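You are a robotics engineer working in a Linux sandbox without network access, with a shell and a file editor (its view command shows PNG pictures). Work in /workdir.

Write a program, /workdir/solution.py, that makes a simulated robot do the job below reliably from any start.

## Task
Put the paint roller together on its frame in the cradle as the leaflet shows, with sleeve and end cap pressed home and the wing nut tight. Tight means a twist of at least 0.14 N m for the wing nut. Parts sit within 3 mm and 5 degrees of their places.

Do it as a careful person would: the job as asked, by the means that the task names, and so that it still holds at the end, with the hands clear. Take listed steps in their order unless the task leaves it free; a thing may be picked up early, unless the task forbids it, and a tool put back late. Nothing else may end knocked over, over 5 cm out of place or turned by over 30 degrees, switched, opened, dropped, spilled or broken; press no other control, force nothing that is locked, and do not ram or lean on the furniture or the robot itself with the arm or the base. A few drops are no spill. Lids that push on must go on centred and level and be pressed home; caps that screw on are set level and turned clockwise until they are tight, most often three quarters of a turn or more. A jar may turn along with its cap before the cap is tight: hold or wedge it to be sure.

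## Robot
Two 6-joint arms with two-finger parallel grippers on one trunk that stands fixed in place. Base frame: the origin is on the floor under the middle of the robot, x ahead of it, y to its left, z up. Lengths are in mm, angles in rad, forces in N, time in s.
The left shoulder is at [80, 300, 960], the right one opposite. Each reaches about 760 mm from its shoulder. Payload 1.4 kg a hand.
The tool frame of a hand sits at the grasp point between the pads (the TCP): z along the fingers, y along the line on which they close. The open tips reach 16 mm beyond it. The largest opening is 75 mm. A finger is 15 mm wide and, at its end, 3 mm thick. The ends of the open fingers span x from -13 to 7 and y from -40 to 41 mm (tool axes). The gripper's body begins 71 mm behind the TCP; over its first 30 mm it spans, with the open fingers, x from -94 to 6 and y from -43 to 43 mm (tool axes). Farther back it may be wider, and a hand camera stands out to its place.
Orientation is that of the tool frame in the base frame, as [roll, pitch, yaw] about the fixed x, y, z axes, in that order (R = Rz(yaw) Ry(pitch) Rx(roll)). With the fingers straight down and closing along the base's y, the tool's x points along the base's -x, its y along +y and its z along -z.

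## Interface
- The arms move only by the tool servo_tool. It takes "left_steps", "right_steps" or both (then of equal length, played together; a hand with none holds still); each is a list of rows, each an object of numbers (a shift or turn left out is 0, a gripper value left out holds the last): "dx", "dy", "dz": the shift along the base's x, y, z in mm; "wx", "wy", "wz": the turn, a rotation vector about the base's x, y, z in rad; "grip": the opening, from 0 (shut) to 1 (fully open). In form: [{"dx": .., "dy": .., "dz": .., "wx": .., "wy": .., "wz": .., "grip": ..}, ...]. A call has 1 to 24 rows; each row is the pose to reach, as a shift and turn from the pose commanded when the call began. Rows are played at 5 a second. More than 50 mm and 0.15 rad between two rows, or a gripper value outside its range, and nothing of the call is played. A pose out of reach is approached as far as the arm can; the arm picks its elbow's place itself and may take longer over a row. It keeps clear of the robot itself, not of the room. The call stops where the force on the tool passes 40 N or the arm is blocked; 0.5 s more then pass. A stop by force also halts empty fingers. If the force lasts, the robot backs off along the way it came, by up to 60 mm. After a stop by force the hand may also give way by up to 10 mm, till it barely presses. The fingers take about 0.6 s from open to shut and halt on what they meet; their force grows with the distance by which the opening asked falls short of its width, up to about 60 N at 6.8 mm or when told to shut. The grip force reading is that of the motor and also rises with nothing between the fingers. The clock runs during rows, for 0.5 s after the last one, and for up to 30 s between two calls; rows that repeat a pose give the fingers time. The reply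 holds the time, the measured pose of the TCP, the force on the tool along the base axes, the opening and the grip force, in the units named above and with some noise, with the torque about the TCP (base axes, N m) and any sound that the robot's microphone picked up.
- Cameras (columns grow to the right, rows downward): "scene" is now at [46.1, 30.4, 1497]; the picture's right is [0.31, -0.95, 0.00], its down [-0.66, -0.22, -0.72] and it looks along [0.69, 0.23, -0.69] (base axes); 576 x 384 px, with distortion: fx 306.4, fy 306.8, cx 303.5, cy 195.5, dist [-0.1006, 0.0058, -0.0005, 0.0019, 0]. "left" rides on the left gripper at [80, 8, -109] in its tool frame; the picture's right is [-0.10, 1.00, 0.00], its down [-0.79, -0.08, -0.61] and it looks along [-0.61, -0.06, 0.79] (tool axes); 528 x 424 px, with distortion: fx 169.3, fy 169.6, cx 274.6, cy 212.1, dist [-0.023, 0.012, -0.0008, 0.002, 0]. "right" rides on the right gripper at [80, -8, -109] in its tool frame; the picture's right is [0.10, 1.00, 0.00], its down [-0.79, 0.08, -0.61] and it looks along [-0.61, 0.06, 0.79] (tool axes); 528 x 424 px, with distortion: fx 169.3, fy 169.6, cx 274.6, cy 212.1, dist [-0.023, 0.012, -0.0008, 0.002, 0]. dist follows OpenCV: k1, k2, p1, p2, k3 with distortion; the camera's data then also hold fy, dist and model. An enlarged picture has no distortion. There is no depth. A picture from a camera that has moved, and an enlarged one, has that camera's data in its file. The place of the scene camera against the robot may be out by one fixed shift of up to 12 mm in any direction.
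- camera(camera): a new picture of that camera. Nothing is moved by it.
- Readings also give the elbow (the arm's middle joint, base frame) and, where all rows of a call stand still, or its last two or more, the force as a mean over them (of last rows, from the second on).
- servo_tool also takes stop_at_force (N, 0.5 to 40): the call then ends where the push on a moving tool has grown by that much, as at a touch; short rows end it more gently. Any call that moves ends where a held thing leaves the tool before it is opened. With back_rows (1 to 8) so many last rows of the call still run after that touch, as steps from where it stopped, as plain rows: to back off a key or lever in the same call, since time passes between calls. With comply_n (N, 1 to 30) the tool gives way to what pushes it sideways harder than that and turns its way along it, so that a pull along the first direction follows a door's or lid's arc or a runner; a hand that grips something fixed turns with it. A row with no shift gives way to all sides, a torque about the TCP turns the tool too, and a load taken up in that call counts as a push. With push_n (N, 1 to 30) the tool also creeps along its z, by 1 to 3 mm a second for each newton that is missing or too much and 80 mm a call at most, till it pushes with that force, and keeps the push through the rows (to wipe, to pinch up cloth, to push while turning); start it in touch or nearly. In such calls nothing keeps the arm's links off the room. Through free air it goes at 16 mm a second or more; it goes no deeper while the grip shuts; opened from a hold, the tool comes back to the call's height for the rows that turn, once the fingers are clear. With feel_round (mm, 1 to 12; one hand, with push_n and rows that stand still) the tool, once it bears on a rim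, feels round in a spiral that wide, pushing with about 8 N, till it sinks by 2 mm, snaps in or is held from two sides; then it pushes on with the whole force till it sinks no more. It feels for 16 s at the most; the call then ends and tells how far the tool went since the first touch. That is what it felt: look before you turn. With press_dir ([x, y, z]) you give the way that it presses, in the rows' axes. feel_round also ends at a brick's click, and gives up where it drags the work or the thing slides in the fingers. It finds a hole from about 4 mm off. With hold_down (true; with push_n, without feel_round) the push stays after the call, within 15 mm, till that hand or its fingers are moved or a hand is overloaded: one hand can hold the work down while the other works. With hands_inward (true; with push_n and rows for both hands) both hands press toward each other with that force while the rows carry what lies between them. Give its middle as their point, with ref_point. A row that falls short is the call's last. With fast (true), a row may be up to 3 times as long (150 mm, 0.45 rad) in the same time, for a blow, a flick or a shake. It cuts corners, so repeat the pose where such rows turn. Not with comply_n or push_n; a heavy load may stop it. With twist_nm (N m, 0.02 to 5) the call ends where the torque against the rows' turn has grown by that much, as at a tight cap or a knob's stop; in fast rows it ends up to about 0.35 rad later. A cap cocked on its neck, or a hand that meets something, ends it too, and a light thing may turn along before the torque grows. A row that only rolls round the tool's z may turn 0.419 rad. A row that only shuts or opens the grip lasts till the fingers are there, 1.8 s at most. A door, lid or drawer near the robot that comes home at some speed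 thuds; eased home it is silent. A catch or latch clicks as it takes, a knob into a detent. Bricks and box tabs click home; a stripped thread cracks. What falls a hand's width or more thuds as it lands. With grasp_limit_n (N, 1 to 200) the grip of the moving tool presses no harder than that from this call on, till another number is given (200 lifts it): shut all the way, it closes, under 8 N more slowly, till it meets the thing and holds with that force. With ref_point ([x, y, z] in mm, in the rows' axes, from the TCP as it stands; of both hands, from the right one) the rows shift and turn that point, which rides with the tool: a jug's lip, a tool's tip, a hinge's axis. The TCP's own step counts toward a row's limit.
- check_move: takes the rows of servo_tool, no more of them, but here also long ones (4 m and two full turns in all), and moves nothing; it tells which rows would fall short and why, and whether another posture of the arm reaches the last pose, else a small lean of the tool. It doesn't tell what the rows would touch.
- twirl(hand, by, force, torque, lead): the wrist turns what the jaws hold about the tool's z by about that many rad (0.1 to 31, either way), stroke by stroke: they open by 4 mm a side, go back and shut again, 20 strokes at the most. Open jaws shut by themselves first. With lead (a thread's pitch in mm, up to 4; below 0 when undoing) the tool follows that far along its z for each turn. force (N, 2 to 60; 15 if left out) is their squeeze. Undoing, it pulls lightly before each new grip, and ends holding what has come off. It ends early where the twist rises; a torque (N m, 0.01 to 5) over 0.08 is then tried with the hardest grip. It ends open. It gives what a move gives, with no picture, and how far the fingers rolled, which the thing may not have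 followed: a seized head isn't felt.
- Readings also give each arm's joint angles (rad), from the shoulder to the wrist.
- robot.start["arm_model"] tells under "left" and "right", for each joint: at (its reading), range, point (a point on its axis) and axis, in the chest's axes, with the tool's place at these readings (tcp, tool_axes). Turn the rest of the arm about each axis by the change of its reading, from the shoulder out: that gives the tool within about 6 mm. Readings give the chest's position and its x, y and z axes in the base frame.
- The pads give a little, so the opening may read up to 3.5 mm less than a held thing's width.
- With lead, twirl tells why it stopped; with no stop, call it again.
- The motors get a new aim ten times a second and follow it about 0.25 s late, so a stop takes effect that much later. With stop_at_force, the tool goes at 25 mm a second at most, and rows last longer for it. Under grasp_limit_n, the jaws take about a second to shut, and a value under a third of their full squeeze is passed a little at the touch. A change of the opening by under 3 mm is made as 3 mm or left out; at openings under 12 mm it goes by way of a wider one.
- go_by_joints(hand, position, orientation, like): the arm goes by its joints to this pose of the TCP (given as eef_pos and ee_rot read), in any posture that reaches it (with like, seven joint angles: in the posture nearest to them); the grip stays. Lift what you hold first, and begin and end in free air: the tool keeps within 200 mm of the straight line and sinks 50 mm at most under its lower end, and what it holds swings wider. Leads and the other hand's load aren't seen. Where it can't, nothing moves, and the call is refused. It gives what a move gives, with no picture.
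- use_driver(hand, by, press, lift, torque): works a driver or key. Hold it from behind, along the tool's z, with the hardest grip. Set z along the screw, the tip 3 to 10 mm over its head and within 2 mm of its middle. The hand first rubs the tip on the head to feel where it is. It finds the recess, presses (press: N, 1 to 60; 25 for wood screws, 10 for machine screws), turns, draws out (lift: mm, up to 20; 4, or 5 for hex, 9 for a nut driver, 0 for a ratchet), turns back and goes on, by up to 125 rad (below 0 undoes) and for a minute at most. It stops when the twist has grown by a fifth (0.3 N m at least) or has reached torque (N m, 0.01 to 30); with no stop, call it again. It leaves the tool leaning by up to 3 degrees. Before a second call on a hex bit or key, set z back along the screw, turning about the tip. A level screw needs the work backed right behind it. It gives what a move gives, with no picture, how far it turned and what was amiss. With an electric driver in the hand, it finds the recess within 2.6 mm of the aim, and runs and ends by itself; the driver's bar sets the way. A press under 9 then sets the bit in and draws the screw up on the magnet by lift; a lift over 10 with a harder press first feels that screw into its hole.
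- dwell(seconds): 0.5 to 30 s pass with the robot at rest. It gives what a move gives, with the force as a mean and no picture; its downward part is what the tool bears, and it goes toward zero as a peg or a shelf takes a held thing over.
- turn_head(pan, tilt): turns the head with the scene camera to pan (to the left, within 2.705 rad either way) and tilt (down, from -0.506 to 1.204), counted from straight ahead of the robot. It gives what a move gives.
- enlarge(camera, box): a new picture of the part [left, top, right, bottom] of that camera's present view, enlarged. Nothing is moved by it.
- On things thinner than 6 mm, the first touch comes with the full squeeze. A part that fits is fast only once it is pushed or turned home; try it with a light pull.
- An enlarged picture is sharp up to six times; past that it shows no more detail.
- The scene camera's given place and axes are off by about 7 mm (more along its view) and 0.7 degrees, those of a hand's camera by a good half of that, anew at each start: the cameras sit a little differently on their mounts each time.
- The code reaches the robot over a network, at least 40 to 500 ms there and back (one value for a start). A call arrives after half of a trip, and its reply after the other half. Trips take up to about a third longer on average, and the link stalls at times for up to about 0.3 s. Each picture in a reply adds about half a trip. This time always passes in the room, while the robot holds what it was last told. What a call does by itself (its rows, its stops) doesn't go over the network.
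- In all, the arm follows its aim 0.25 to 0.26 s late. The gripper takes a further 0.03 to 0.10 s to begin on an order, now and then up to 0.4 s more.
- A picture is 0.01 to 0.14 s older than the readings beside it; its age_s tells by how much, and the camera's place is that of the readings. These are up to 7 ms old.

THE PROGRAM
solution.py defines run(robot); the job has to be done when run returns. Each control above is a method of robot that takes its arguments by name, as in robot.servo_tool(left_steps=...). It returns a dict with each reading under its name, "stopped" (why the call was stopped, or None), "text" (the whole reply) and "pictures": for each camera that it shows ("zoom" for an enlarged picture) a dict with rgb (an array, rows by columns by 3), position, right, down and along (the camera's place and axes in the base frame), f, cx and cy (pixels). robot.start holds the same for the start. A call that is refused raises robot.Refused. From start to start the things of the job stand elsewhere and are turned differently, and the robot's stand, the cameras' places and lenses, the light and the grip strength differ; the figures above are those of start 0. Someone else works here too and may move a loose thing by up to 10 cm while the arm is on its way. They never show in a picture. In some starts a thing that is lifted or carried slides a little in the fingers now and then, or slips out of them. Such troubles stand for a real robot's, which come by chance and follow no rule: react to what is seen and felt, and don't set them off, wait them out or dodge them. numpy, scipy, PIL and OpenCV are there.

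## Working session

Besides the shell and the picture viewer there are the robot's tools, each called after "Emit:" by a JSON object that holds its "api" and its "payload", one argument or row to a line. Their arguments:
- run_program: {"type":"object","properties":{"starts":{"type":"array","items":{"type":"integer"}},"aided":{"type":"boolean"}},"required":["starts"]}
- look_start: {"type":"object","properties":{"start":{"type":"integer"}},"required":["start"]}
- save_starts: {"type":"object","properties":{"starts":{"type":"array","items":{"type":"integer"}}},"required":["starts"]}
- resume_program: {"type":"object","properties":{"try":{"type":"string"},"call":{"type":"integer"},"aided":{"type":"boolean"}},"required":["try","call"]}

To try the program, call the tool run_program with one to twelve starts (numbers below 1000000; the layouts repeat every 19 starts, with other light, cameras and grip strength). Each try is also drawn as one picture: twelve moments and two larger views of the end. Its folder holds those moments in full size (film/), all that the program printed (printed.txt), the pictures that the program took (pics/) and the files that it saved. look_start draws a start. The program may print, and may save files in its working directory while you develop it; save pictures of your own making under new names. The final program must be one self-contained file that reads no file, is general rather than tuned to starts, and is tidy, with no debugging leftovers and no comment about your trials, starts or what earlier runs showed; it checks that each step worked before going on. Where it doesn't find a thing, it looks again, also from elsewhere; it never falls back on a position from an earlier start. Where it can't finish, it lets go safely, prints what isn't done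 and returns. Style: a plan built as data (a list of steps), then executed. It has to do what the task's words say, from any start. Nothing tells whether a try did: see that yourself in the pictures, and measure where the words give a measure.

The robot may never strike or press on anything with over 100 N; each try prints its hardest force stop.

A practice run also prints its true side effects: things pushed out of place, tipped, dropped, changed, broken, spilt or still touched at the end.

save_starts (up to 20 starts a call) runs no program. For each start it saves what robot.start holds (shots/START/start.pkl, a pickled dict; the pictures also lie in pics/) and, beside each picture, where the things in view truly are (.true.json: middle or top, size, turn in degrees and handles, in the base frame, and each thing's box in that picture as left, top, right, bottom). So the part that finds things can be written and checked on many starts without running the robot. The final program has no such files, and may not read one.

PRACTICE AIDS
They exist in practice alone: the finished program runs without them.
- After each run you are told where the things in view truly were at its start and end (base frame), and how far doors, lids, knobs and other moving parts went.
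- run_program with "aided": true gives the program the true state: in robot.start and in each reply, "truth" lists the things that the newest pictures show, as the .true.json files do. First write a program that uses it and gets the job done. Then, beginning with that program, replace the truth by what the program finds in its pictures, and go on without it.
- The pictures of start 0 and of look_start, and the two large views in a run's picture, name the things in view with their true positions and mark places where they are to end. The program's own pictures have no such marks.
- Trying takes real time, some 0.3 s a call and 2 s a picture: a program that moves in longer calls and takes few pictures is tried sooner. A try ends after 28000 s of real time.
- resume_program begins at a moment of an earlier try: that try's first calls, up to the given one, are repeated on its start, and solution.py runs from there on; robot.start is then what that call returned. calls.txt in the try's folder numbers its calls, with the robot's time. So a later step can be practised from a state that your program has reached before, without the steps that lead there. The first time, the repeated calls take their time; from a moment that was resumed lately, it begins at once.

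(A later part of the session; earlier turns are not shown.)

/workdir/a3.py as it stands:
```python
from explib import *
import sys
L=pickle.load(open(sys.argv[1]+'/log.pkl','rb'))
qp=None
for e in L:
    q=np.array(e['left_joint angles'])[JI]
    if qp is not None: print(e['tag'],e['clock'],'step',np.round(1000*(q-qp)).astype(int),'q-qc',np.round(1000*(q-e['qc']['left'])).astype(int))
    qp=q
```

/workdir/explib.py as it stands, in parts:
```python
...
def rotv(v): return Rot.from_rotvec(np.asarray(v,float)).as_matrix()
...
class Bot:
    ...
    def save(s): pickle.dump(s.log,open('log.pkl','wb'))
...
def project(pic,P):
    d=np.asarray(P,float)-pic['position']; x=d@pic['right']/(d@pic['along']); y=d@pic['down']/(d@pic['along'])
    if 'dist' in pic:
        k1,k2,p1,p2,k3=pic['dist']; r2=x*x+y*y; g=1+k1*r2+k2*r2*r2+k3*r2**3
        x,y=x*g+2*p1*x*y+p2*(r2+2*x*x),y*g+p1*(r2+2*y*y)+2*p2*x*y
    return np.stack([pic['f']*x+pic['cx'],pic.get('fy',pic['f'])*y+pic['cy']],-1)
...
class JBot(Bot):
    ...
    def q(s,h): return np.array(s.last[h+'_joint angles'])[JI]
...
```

```bash
cd /workdir; ls -la runs/ | tail -3; R=$(ls -d runs/*start16 | tail -1); python3 a3.py $R
```

```text
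drwxr-xr-x  4 agent agent 4096 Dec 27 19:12 007_start16
drwxr-xr-x  4 agent agent 4096 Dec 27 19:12 007_start17
drwxr-xr-x  4 agent agent 4096 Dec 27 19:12 007_start2
p1.0_1_1 4.3 step [ 0  0  0 -2  4  2] q-qc [ 0  0  0 -2  4  2]
p1.0_1_1 5.3 step [ 0  0  0  0 -2  0] q-qc [ 0  0  0  0 -2  0]
p1.0_1_1 6.4 step [0 0 0 0 2 2] q-qc [0 0 0 0 2 2]
p1.0_1_-1 7.4 step [ 0  0  0  0 -2 -2] q-qc [ 0  0  0  0 -2 -2]
p1.0_1_-1 8.5 step [-2  0  0  0  0  0] q-qc [-2  0  0  0  0  0]
p1.0_1_-1 9.5 step [ 0  0  0 -1  0  0] q-qc [ 0  0  0 -1  0  0]
p1.3_1_1 10.6 step [-2  0  0  0  0  2] q-qc [-2  0  0  0  0  2]
p1.3_1_1 11.6 step [0 0 0 3 0 0] q-qc [0 0 0 3 0 0]
p1.3_1_1 12.7 step [0 0 0 4 0 0] q-qc [0 0 0 4 0 0]
p1.3_1_-1 13.7 step [ 0  0  0 -6  0  0] q-qc [ 0  0  0 -6  0  0]
p1.3_1_-1 14.8 step [ 0  0  5 -5  0  0] q-qc [ 0  0  5 -5  0  0]
p1.3_1_-1 15.8 step [ 2  0  2 -5  0  1] q-qc [ 2  0  2 -5  0  1]
p1.6_1_1 16.9 step [ 0  2  0 10  0  0] q-qc [ 0  2  0 10  0  0]
p1.6_1_1 17.9 step [0 0 0 4 2 0] q-qc [0 0 0 4 2 0]
p1.6_1_1 19.0 step [ 0  0 -2  9  0  0] q-qc [ 0  0 -2  9  0  0]
p1.6_1_-1 20.0 step [ 0  0  0 -4 -2 -1] q-qc [ 0  0  0 -4 -2 -1]
p1.6_1_-1 21.1 step [ 0  0  2 -3 -2 -2] q-qc [ 0  0  2 -3 -2 -2]
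p1.6_1_-1 22.1 step [ 0  0  3 -9 -1 -2] q-qc [ 0  0  3 -9 -1 -2]
p2.0_1_1 23.1 step [ 0  5 -3 10  0  0] q-qc [ 0  5 -3 10  0  0]
p2.0_1_1 24.2 step [ 0  5 -4  9  3  4] q-qc [ 0  5 -4  9  3  4]
p2.0_1_1 25.2 step [ 2  2 -5 12  2  1] q-qc [ 2  2 -5 12  2  1]
p2.0_1_-1 26.3 step [ -2  -3  11 -10  -4  -3] q-qc [ -2  -3  11 -10  -4  -3]
p2.0_1_-1 27.3 step [  2  -4  12 -12  -1  -4] q-qc [  2  -4  12 -12  -1  -4]
p2.0_1_-1 28.4 step [  0  -2   9 -11   0  -1] q-qc [  0  -2   9 -11   0  -1]
p2.5_1_1 29.5 step [ 1 11 -6 16  3  7] q-qc [ 1 11 -6 16  3  7]
p2.5_1_1 30.6 step [  2  12 -10  14   4   7] q-qc [  2  12 -10  14   4   7]
p2.5_1_1 31.6 step [ 3  9 -5 16  3  5] q-qc [ 3  9 -5 16  3  5]
p2.5_1_-1 32.7 step [  0 -11  19 -18   0  -5] q-qc [  0 -11  19 -18   0  -5]
p2.5_1_-1 33.8 step [  0  -7  17 -17   0  -4] q-qc [  0  -7  17 -17   0  -4]
p2.5_1_-1 34.8 step [  0  -5  11 -11  -2  -5] q-qc [  0  -5  11 -11  -2  -5]
p1.3_2_1 36.0 step [ 2  9 -7 16  2  3] q-qc [ 2  9 -7 16  2  3]
p1.3_2_1 37.3 step [ 0  7 -4 12  2  2] q-qc [ 0  7 -4 12  2  2]
p1.3_2_1 38.5 step [ 0  5 -7 14  0  2] q-qc [ 0  5 -7 14  0  2]
p1.3_2_-1 39.8 step [  0   0   6 -12  -2  -4] q-qc [  0   0   6 -12  -2  -4]
p1.3_2_-1 41.0 step [  0   0   7 -11  -3  -5] q-qc [  0   0   7 -11  -3  -5]
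p1.3_2_-1 42.3 step [  0   0  10 -14   0   0] q-qc [  0   0  10 -14   0   0]
 43.4 step [ -3 -45 -16  -5 -13  -2] q-qc [ 1 16 22  8 11 -3]
dither 45.8 step [  0  -5 -17  -7  -7   2] q-qc [ 1 11  5  1  4 -1]
 46.8 step [ 15   0 -14 -10   0   0] q-qc [ -8 -10  18  18   6   6]
dither 49.2 step [  9  10 -16 -18  -1  -2] q-qc [1 0 2 0 5 4]
 50.1 step [-66   0  -2   2   0  -1] q-qc [ 8 23 11 -9  3 10]
dither 52.5 step [-5 -7 -3  5 -4 -9] q-qc [ 3 16  8 -4 -1  1]
 53.4 step [48  2  5 26  2  3] q-qc [ -4  -7  -9 -19   4 -10]
dither 55.8 step [ 2  5  9 18  0  7] q-qc [-2 -2  0 -1  4 -3]
 56.7 step [  4   0   0 -18   2   2] q-qc [-8 17 12 26  2  2]
dither 59.1 step [  7  -2 -19 -22   0  -2] q-qc [-1 15 -7  4  2  0]
 60.0 step [-30   0   1   3   1   0] q-qc [  8  21 -18 -22 -11  -3]
dither 62.5 step [-3 -5 13 19  9  6] q-qc [ 5 16 -5 -3 -2  3]
 63.3 step [ 5  0 15  2 -7  8] q-qc [  3  14  -9 -20  21 -12]
dither2 66.7 step [  0  -9  11  16 -17  14] q-qc [ 3  5  2 -4  4  2]
 67.5 step [36  0  0 -7 36  2] q-qc [ -1 -13  13  25 -15  -5]
dither2 70.8 step [  4  18 -18 -21  18   7] q-qc [ 3  5 -5  4  3  2]
 71.6 step [  3   0   2  -9 -19 -17] q-qc [-4 -6 -5 13 14 11]
dither2 74.9 step [  7   8   9 -10 -11 -11] q-qc [3 2 4 3 3 0]
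 75.7 step [-57   0   0  17 -10 -10] q-qc [  8  21   3 -18  16  17]
dither2 79.0 step [ -7 -17   3  11 -14 -18] q-qc [ 1  4  6 -7  2 -1]
 79.8 step [ 7 -7  2  0 12  2] q-qc [ -9  28 -19  17 -16  -7]
dither2 83.1 step [ 12 -23  21 -19  17   7] q-qc [ 3  5  2 -2  1  0]
 83.9 step [ 33  33 -14  -9  -1   7] q-qc [ -4 -12  10  23   5 -12]
dither2 87.2 step [  5  18 -14 -25  -6  12] q-qc [ 1  6 -4 -2 -1  0]
ff 89.0 step [  0 -40  45   4 -14  14] q-qc [ 2 11 -1 -3  6 -1]
ff 90.9 step [-28  63 -40  19   0 -57] q-qc [ 3 -4  8 -4 -2  3]
ff 92.7 step [-38 -23   0  63  -7  78] q-qc [ 5 14 -3  1  2 -2]
ff 94.6 step [ 21  10 -19 -61  25 -14] q-qc [-4 -5  8  1 -3  3]
ff 96.4 step [ 14 -48 -35 -21   7  -3] q-qc [-3 12  0  0 -4  2]
ff 98.4 step [ -5 -16  67   7 -32 -11] q-qc [ 1 11  1  3  1  2]
ff 100.2 step [-58  28 -37  36  18  -9] q-qc [ 6 -5  8 -2  0  5]
ff 102.1 step [ 79 -23  56  18  23  23] q-qc [-3  6  3 -3 -5 -1]
```

```bash
cd /workdir; cat > show.py <<'EOF'
import sys,pickle,re
from PIL import Image, ImageDraw
def sheet(ims,out,cols=3,scale=1.0):
    w=int(max(i.width for _,i in ims)*scale);h=int(max(i.height for _,i in ims)*scale)
    W=Image.new('RGB',(w*cols,h*((len(ims)+cols-1)//cols)))
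    for k,(t,im) in enumerate(ims):
        if scale!=1: im=im.resize((int(im.width*scale),int(im.height*scale)),Image.LANCZOS)
        ImageDraw.Draw(im).text((3,3),t,fill=(255,0,255))
        W.paste(im,((k%cols)*w,(k//cols)*h))
    W.save(out)
if __name__=='__main__':
    L=pickle.load(open(sys.argv[1]+'/log.pkl','rb'))
    ims=[(f"{e['n']} {e['tag']}",Image.fromarray(list(e['pictures'].values())[0]['rgb'])) for e in L if e['pictures'] and re.fullmatch(sys.argv[2],e['tag'])]
    a=sys.argv[6] if len(sys.argv)>6 else ':'
    ims=eval('ims[%s]'%a)
    sheet(ims,sys.argv[3],int(sys.argv[4]),float(sys.argv[5]))
EOF
python3 show.py runs/007_start2 'roller end cap|roller hub|spacer tube|roller sleeve' v/m1.png 4 0.9;  python3 show.py runs/007_start2 'wing nut|brass bush|axle tip|axle|collar' v/m2.png 4 0.9; python3 show.py runs/007_start17 'g|own' v/m3.png 4 0.8
```

```text
(no output)
```

View /workdir/v/m1.png

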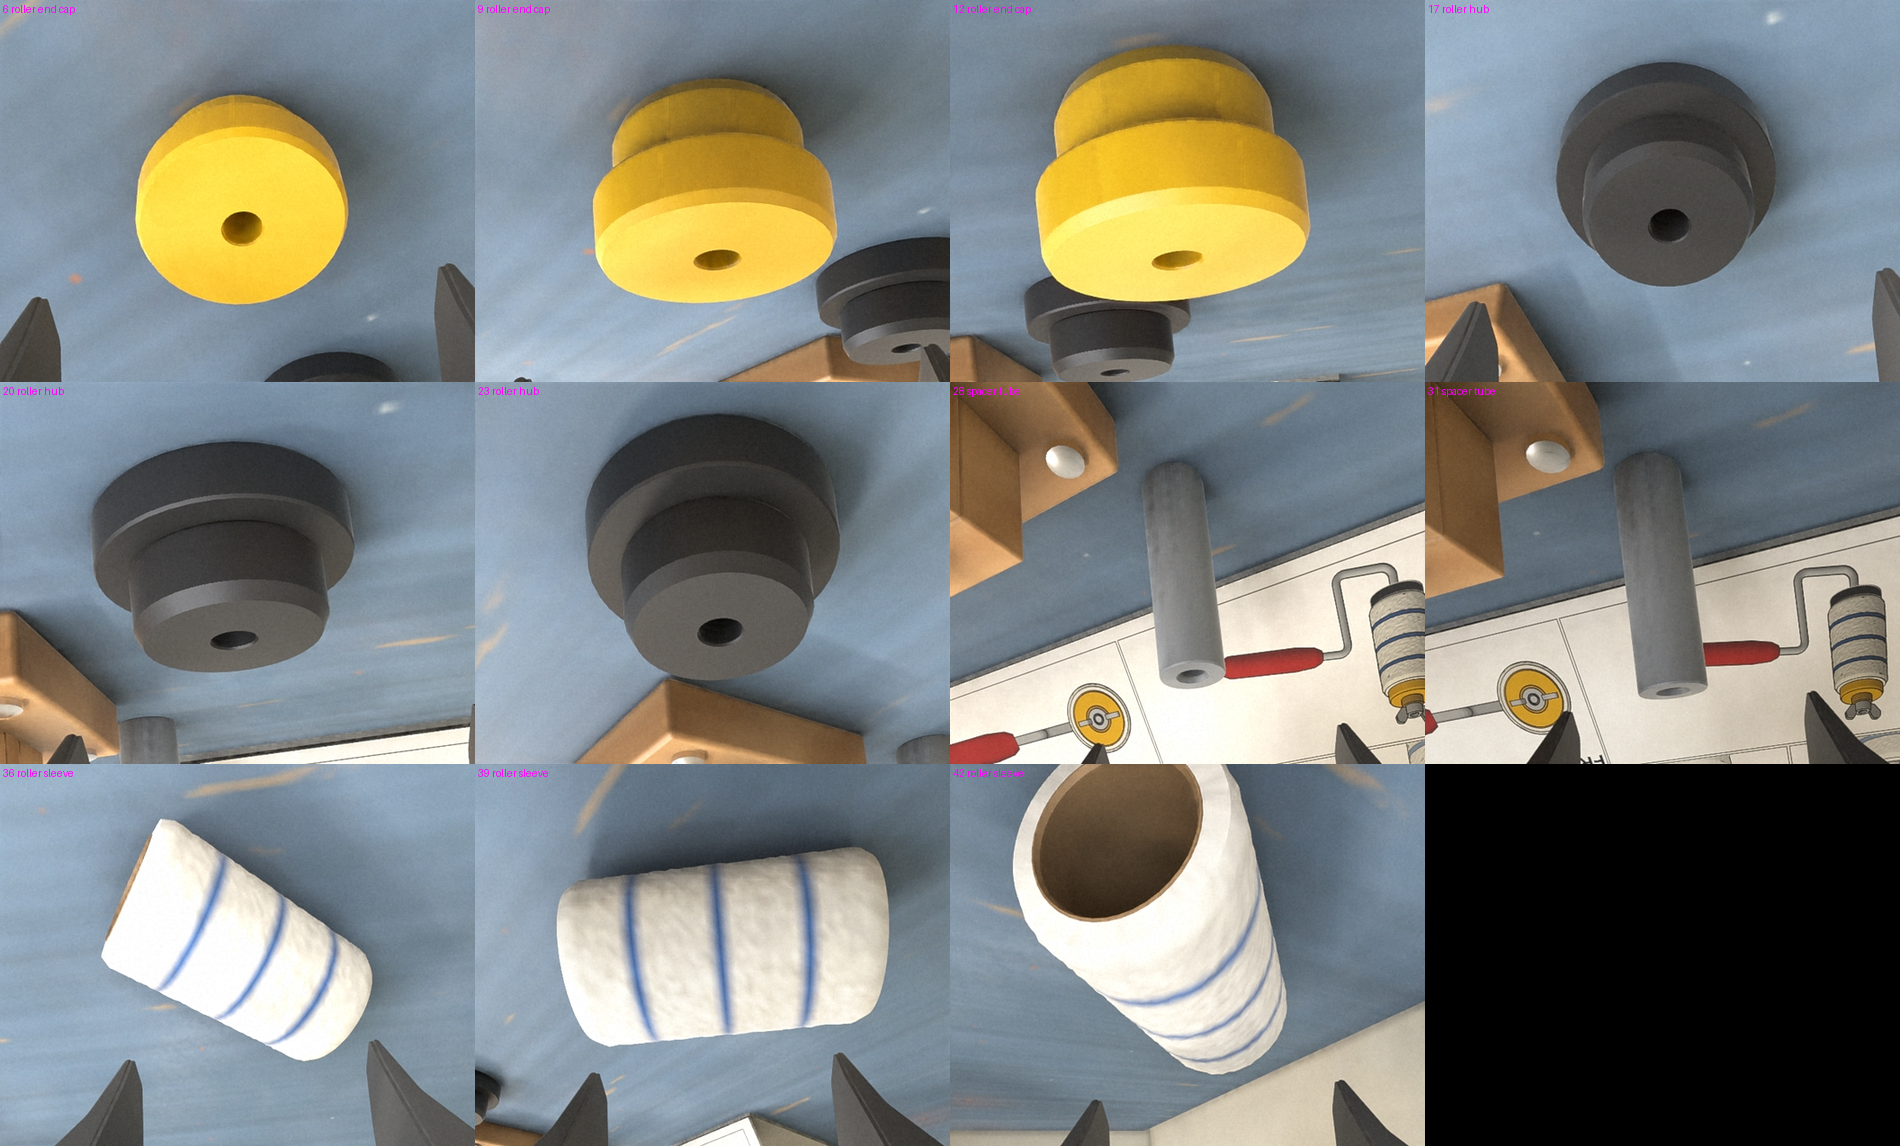

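View /workdir/v/m2.png

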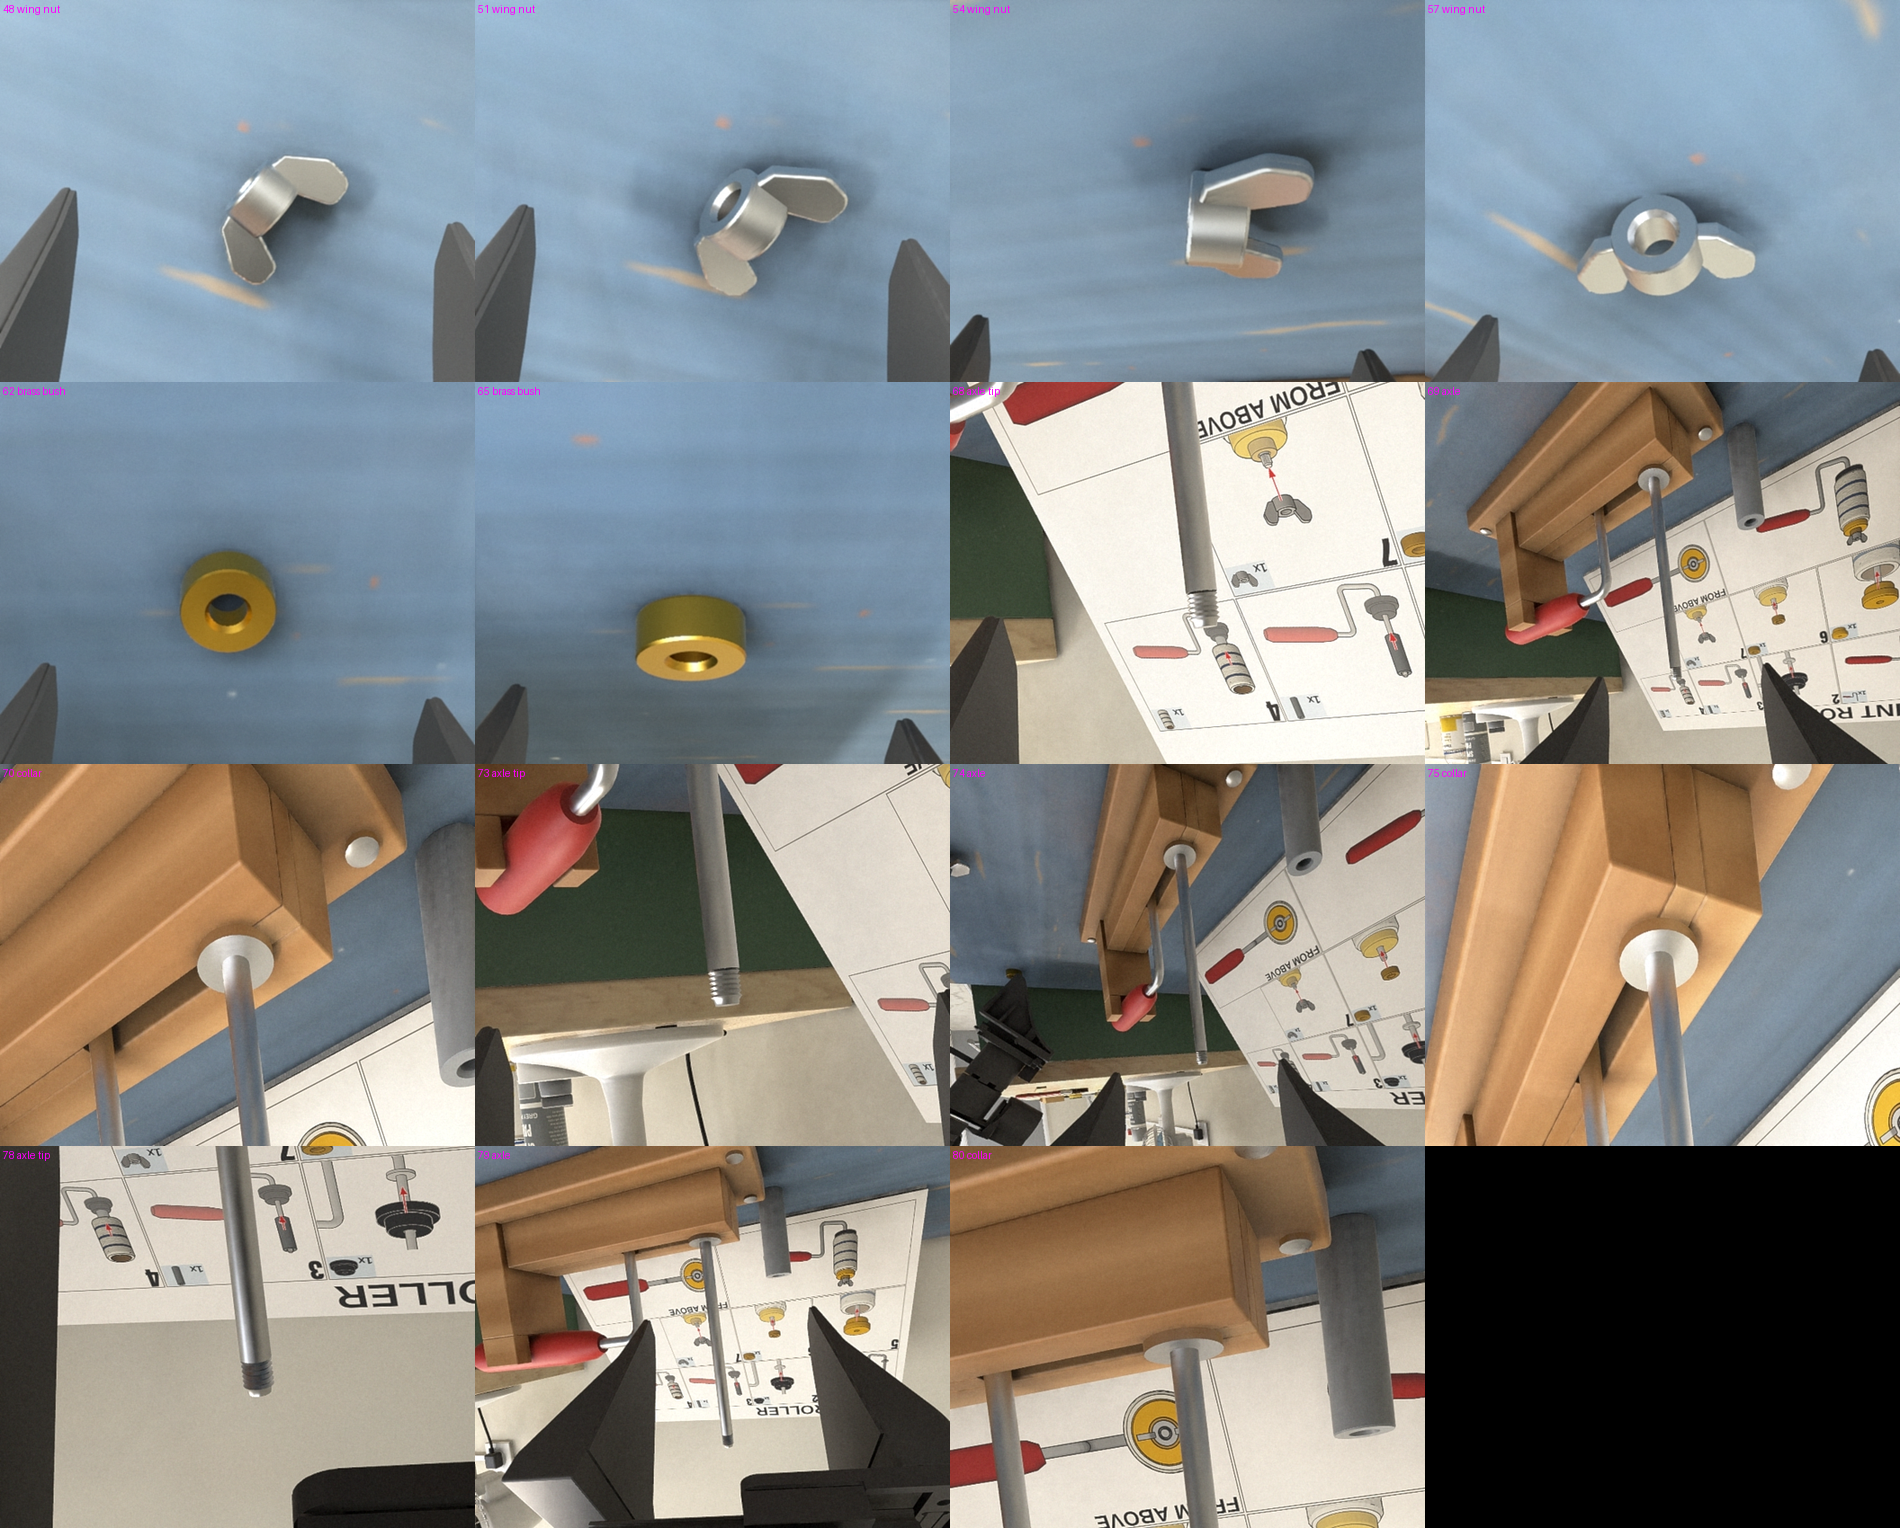

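View /workdir/v/m3.png

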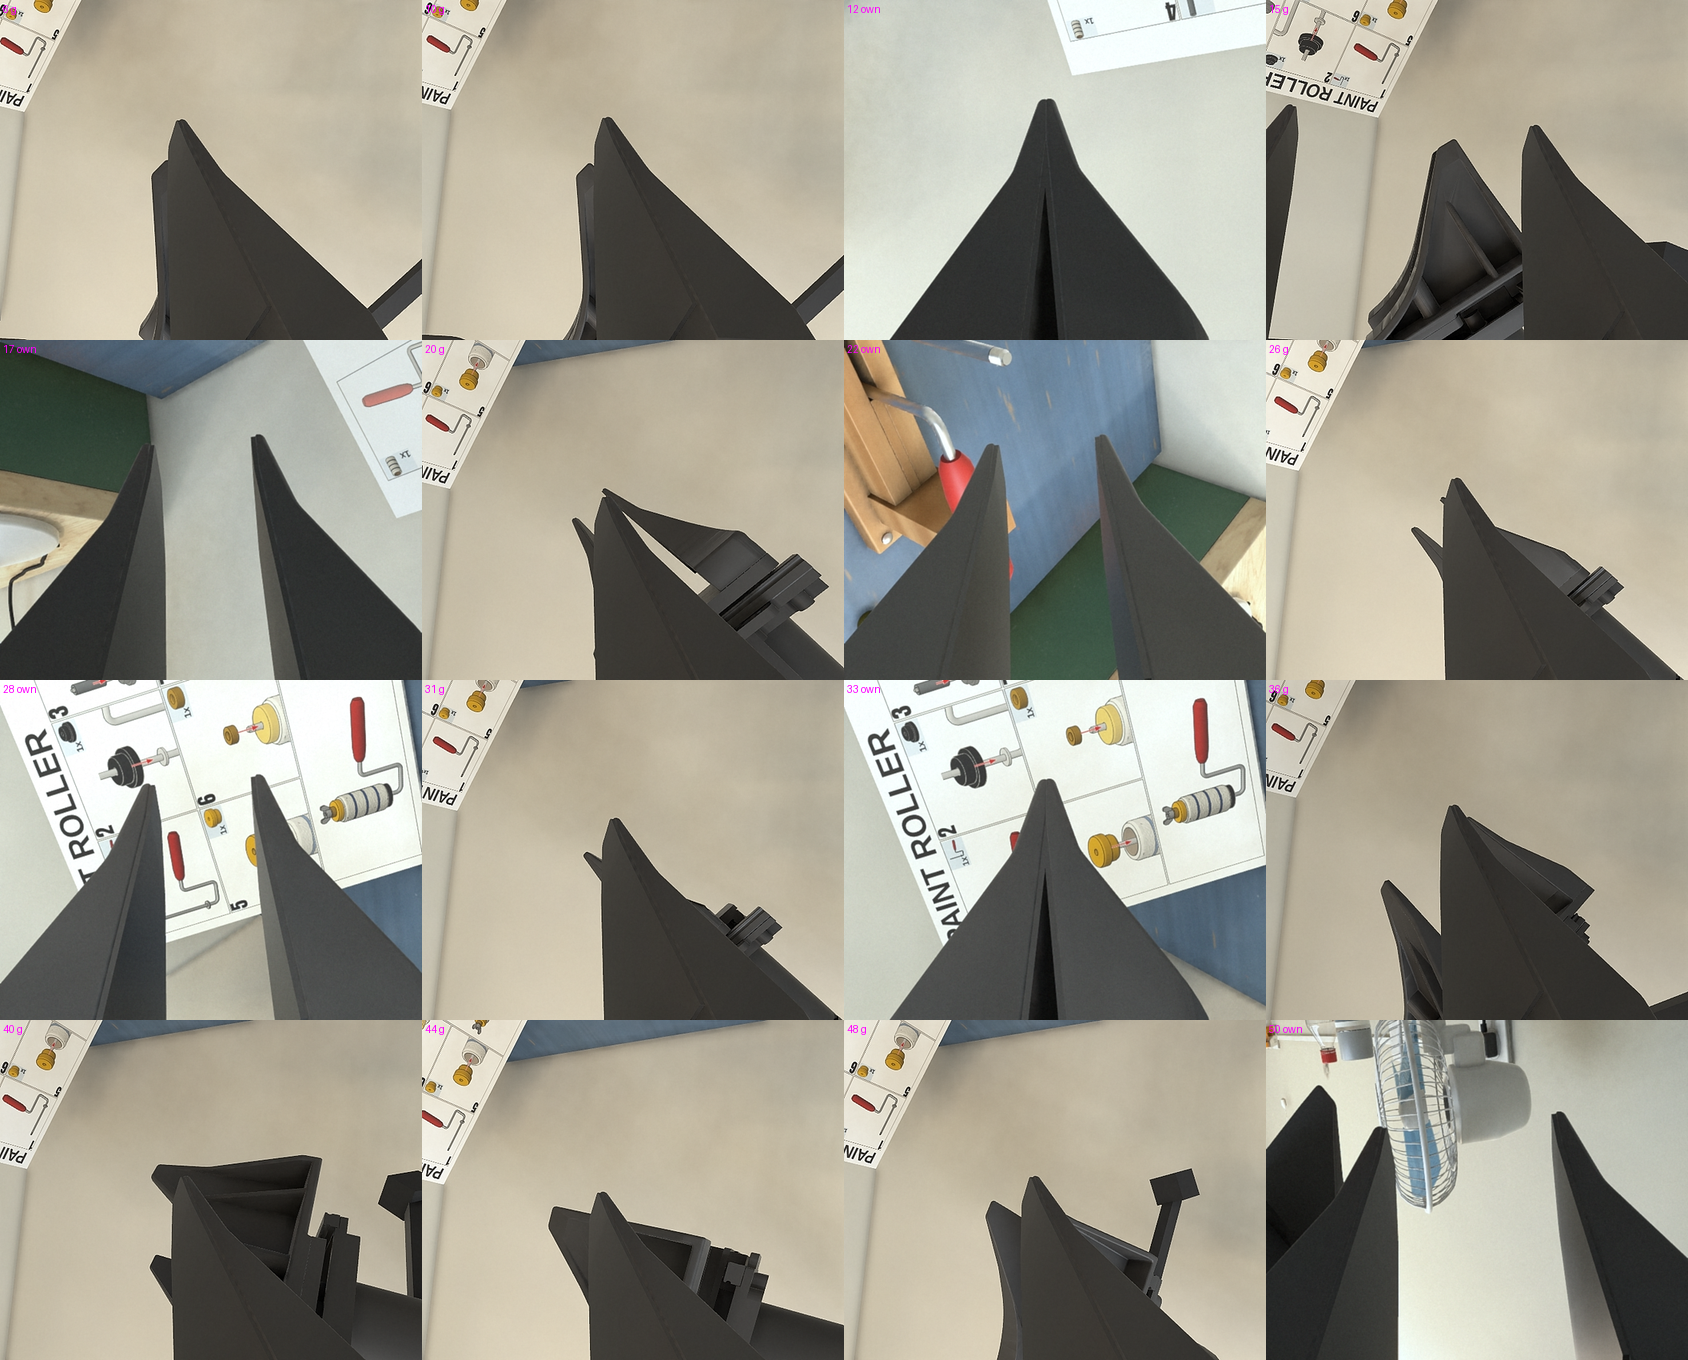

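```bash
cd /workdir; cat > ba.py <<'EOF'
from explib import *
import cv2,sys
from scipy.optimize import least_squares
from scipy.sparse import lil_matrix
L=pickle.load(open('runs/006_start2/log.pkl','rb'))
refs=[e['pictures']['zoom'] for e in L if e['tag']=='ref']
views=[e for e in L if e['tag'] in('pose','back1','back-1')]
def ortho(pic,o,u,v,W,H):
    X,Y=np.meshgrid(np.arange(W),np.arange(H)); P=o+X[...,None]*u+Y[...,None]*v
    uv=project(pic,P).astype(np.float32); d=P-pic['position']; z=d@pic['along']
    h,w=pic['rgb'].shape[:2]
    ok=(z>.45*np.linalg.norm(d,axis=-1))&(uv[...,0]>1)&(uv[...,0]<w-2)&(uv[...,1]>1)&(uv[...,1]<h-2)
    return cv2.remap(pic['rgb'],uv[...,0],uv[...,1],cv2.INTER_CUBIC),ok
tab=(np.array([300,480,740.]),np.array([0,-1.,0]),np.array([1.,0,0]),900,450)
up=np.array([193,0,265.]);up/=np.linalg.norm(up)
leaf=(np.array([781,-32,873.])+up*180+[0,230,0],np.array([0,-1.,0]),-up,460,360)
def feat(im): 
    im=im.astype(np.float32); g=np.log(im[...,0]+20); return cv2.GaussianBlur(g,(0,0),1.5)-cv2.GaussianBlur(g,(0,0),10)
planes=[]
for pl,rs in((leaf,refs[:1]),(tab,refs[1:])):
    img=np.zeros((pl[4],pl[3],3),np.uint8);m=np.zeros(img.shape[:2],bool)
    for r in rs:
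        a,ok=ortho(r,*pl); img[ok]=a[ok]; m|=ok
    if pl is tab:
        hsv=cv2.cvtColor(cv2.GaussianBlur(img,(0,0),5),cv2.COLOR_RGB2HSV); m&=(hsv[...,0]>95)&(hsv[...,0]<120)&(hsv[...,1]>40)
    else:
        m[:20]=0;m[-70:]=0;m[:,:20]=0;m[:,-20:]=0
    m=cv2.erode(m.astype(np.uint8),np.ones((35,35),np.uint8)); f=feat(img)
    pts=cv2.goodFeaturesToTrack(f,70,.01,20,mask=m,blockSize=9).reshape(-1,2).astype(int)
    planes.append((pl,f,pts)); print(len(pts))
    for p in pts: cv2.circle(img,tuple(p),3,(255,0,0))
    Image.fromarray(img).save('v/plane%d.png'%len(planes))
def setpose(pic,x):
    R=rotv(x[3:]); q=dict(pic); q['position']=pic['position']+x[:3]
    for k in('right','down','along'): q[k]=R@pic[k]
    return q
P3=np.vstack([pl[0]+pts[:,:1]*pl[1]+pts[:,1:]*pl[2] for pl,f,pts in planes])
obs=[];X=[]
for vi,e in enumerate(views):
    pic=e['pictures']['left']; x=np.zeros(6)
    for S in(45,14,6):
        pc=setpose(pic,x); O=[];base=0
        for pl,f,pts in planes:
            a,ok=ortho(pc,*pl); g=feat(a); g=np.pad(g,80); 
            for i,(u,v) in enumerate(pts):
                if not ok[v,u]: continue
                r=16; t=f[max(v-r,0):v+r+1,max(u-r,0):u+r+1]
                if t.shape!=(2*r+1,2*r+1): continue
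                c=cv2.matchTemplate(g[80+v-r-S:80+v+r+S+1,80+u-r-S:80+u+r+S+1],t,cv2.TM_CCOEFF_NORMED)
                j,k=np.unravel_index(c.argmax(),c.shape)
                if c[j,k]<.72 or min(j,k)==0 or max(j,k)==2*S: continue
                dv=j-S+.5*(c[j-1,k]-c[j+1,k])/(c[j-1,k]-2*c[j,k]+c[j+1,k]); du=k-S+.5*(c[j,k-1]-c[j,k+1])/(c[j,k-1]-2*c[j,k]+c[j,k+1])
                O.append((base+i,*project(pc,pl[0]+(u+du)*pl[1]+(v+dv)*pl[2])))
            base+=len(pts)
        O=np.array(O); id=O[:,0].astype(int)
        for fs in([8,3,1] if S>20 else [1]):
            x=least_squares(lambda x:np.r_[(project(setpose(pic,x),P3[id])-O[:,1:]).ravel(),x[:3]/30,x[3:]*10],x,loss='cauchy',f_scale=fs,x_scale=[1,1,1,.003,.003,.003]).x
    r=np.linalg.norm(project(setpose(pic,x),P3[id])-O[:,1:],axis=1); g=r<2.5
    obs+=[(vi,int(i),u,v) for i,u,v in O[g]]; X.append(x)
    print(vi,e['tag'],g.sum(),(id[g]>=len(planes[0][2])).sum(),round(np.median(r),2),x[:3],np.degrees(x[3:]))
obs=np.array(obs);X=np.array(X);nv=len(X)
def res(z):
    x=z[:6*nv].reshape(-1,6);P=z[6*nv:].reshape(-1,3);o=[]
    for vi in range(nv):
        O=obs[obs[:,0]==vi]; o.append((project(setpose(views[vi]['pictures']['left'],x[vi]),P[O[:,1].astype(int)])-O[:,2:]).ravel())
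    return np.concatenate(o+[(P-P3).ravel()/20])
S=lil_matrix((2*len(obs)+P3.size,6*nv+P3.size),dtype=int)
for k,(vi,i,_,_) in enumerate(obs): S[2*k:2*k+2,6*int(vi):6*int(vi)+6]=1;S[2*k:2*k+2,6*nv+3*int(i):6*nv+3*int(i)+3]=1
for k in range(P3.size): S[2*len(obs)+k,6*nv+k]=1
o=least_squares(res,np.r_[X.ravel(),P3.ravel()],jac_sparsity=S,loss='soft_l1',f_scale=.3,x_scale='jac',max_nfev=60)
print('rms',np.median(np.abs(o.fun[:2*len(obs)])))
X=o.x[:6*nv].reshape(-1,6)
pickle.dump([(e['state'],e['tag'],{k:v for k,v in setpose(e['pictures']['left'],x).items() if k!='rgb'},{k:v for k,v in e['pictures']['left'].items() if k!='rgb'},int((obs[:,0]==i).sum()),int(((obs[:,0]==i)&(obs[:,1]>=len(planes[0][2]))).sum())) for i,(e,x) in enumerate(zip(views,X))],open('ba_out.pkl','wb'))
EOF
time python3 ba.py
```

```text
56
70
0 pose 55 0 0.26 [32.8  20.31 49.75] [ 1.45  5.51 -0.44]
1 pose 51 0 0.22 [45.5  14.56 24.6 ] [ 1.21  5.06 -1.08]
2 pose 55 0 0.29 [35.64 15.38 32.33] [ 1.32  5.4  -0.46]
3 pose 36 0 0.34 [31.65 15.55 25.82] [ 1.26  5.57 -0.9 ]
4 pose 54 1 0.3 [36.26 21.3  48.67] [ 2.03  5.12 -0.6 ]
5 pose 41 14 0.7 [15.82  7.95  4.28] [ 2.08 -0.32 -0.22]
6 back1 37 12 0.67 [15.46  6.76  5.01] [ 2.48 -0.04 -0.19]
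7 back-1 45 13 0.75 [17.41  7.94  6.46] [ 2.21 -0.08  0.13]
8 pose 30 11 0.79 [18.    8.74  3.75] [ 2.34  0.12 -0.67]
9 pose 58 10 0.71 [21.   12.51  9.24] [ 2.34  0.7  -0.17]
10 pose 47 11 0.55 [25.78  8.58 11.65] [ 2.04  1.04 -1.28]
11 pose 39 8 0.92 [23.28 13.62  6.97] [ 0.51  2.35 -1.02]
12 pose 51 15 0.83 [20.75  9.9  12.37] [ 2.61  0.99 -0.89]
13 pose 49 18 0.64 [18.64  9.47  4.86] [ 2.6   0.48 -0.88]
14 back1 51 17 0.56 [18.5  10.09  4.33] [ 2.4   0.53 -0.77]
15 back-1 56 18 0.65 [20.76 10.08  7.3 ] [ 2.5   0.54 -0.53]
16 pose 58 10 1.08 [22.6  14.81  4.07] [ 1.18  1.71 -0.8 ]
17 pose 40 10 0.66 [21.87  5.81  9.83] [ 2.15  0.88 -0.83]
18 pose 41 11 0.62 [23.68 14.51  4.3 ] [ 0.7   1.97 -1.29]
19 pose 54 0 0.41 [28.31 10.85 24.59] [ 1.37  5.65 -0.48]
20 pose 24 10 0.81 [21.92 15.22 10.37] [ 2.01  1.5  -1.08]
21 pose 32 2 0.72 [22.91 13.88 27.54] [ 1.79  4.92 -0.72]
22 back1 29 2 0.77 [18.25 11.73 28.77] [ 1.98  4.92 -0.23]
23 back-1 39 1 0.34 [28.79 19.6  32.68] [ 1.91  5.36 -1.05]
24 pose 13 2 0.42 [38.5  24.11 27.97] [ 0.21  6.44 -2.  ]
25 pose 44 1 0.27 [24.12 13.59 32.17] [ 0.93  5.63 -0.76]
26 pose 31 1 0.29 [24.89 16.71 41.2 ] [1.02 5.66 0.12]
27 pose 52 0 0.25 [43.3  15.78 26.37] [ 1.23  5.44 -0.73]
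28 pose 52 7 1.04 [25.9  13.45  6.07] [ 1.03  0.86 -1.1 ]
29 pose 52 7 0.9 [33.07 17.69  6.38] [ 0.83  1.24 -1.91]
30 back1 44 8 0.92 [29.97 16.08  4.71] [ 1.14  1.2  -1.65]
31 back-1 55 10 0.99 [26.99 16.27  5.  ] [ 1.01  0.66 -1.13]
32 pose 52 2 0.37 [34.64 19.46 34.  ] [ 1.55  5.08 -1.48]
33 pose 52 0 0.31 [26.58 13.38 31.12] [ 1.2   5.76 -0.45]
34 pose 46 1 0.2 [34.7  18.84 44.54] [ 1.26  4.97 -0.86]
35 pose 52 0 0.32 [24.75 15.93 38.98] [ 1.84  5.66 -0.62]
36 pose 45 2 0.32 [28.81 23.24 42.32] [ 2.    5.72 -0.91]
37 pose 55 13 0.72 [26.37 15.87 15.29] [ 2.52  1.64 -0.28]
38 back1 56 14 0.55 [22.25 11.82 15.98] [ 2.75  1.6  -0.2 ]
39 back-1 42 3 0.29 [43.13 24.21 36.95] [ 1.51  4.88 -1.25]
40 pose 42 0 0.28 [28.93 11.23 24.37] [ 1.53  5.27 -1.5 ]
41 pose 56 12 0.73 [20.42 13.02  7.07] [ 1.63  0.53 -0.59]
42 pose 52 3 0.38 [37.97 14.84 27.79] [ 1.46  4.14 -1.19]
43 pose 53 12 0.83 [31.77 18.36  7.32] [ 0.99  1.48 -1.6 ]
44 pose 55 0 0.26 [42.52 13.34 26.48] [ 0.87  5.55 -0.81]
45 pose 52 10 0.68 [25.22 13.36  7.81] [ 1.07  0.74 -1.67]
46 back1 45 9 0.74 [26.9  14.42  7.53] [ 1.16  0.99 -1.74]
47 back-1 55 11 0.69 [24.51 14.37  6.07] [ 1.05  0.45 -1.39]
rms 0.053547422589971916/workdir/ba.py:10: RuntimeWarning: overflow encountered in cast
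  uv=project(pic,P).astype(np.float32); d=P-pic['position']; z=d@pic['along']

real	0m20.051s
user	0m18.300s
sys	0m2.339s
```

```bash
cd /workdir; cat > t2.py <<'EOF'
from explib import *
import cv2
L=pickle.load(open('runs/006_start2/log.pkl','rb'))
r=[e['pictures']['zoom'] for e in L if e['tag']=='ref'][0]
im=r['rgb'].astype(int)
c=im[:,200].sum(1); print([(i,int(c[i])) for i in list(range(0,30,2))+list(range(350,384,2))])
Image.fromarray(r['rgb']).save('v/m1.png')
def hit(u,v,z):
    d=r['along']+r['right']*(u-r['cx'])/r['f']+r['down']*(v-r['cy'])/r['f']; return r['position']+d*(z-r['position'][2])/d[2]
print(hit(200,15,1005),hit(200,378,742))
EOF
python3 t2.py
```

```text
[(0, 445), (2, 432), (4, 445), (6, 430), (8, 423), (10, 420), (12, 413), (14, 412), (16, 413), (18, 401), (20, 395), (22, 577), (24, 616), (26, 619), (28, 592), (350, 179), (352, 147), (354, 621), (356, 534), (358, 533), (360, 543), (362, 543), (364, 540), (366, 516), (368, 523), (370, 505), (372, 504), (374, 479), (376, 474), (378, 379), (380, 404), (382, 314)]
[ 868.53   41.29 1005.  ] [717.39  55.75 742.  ]
```

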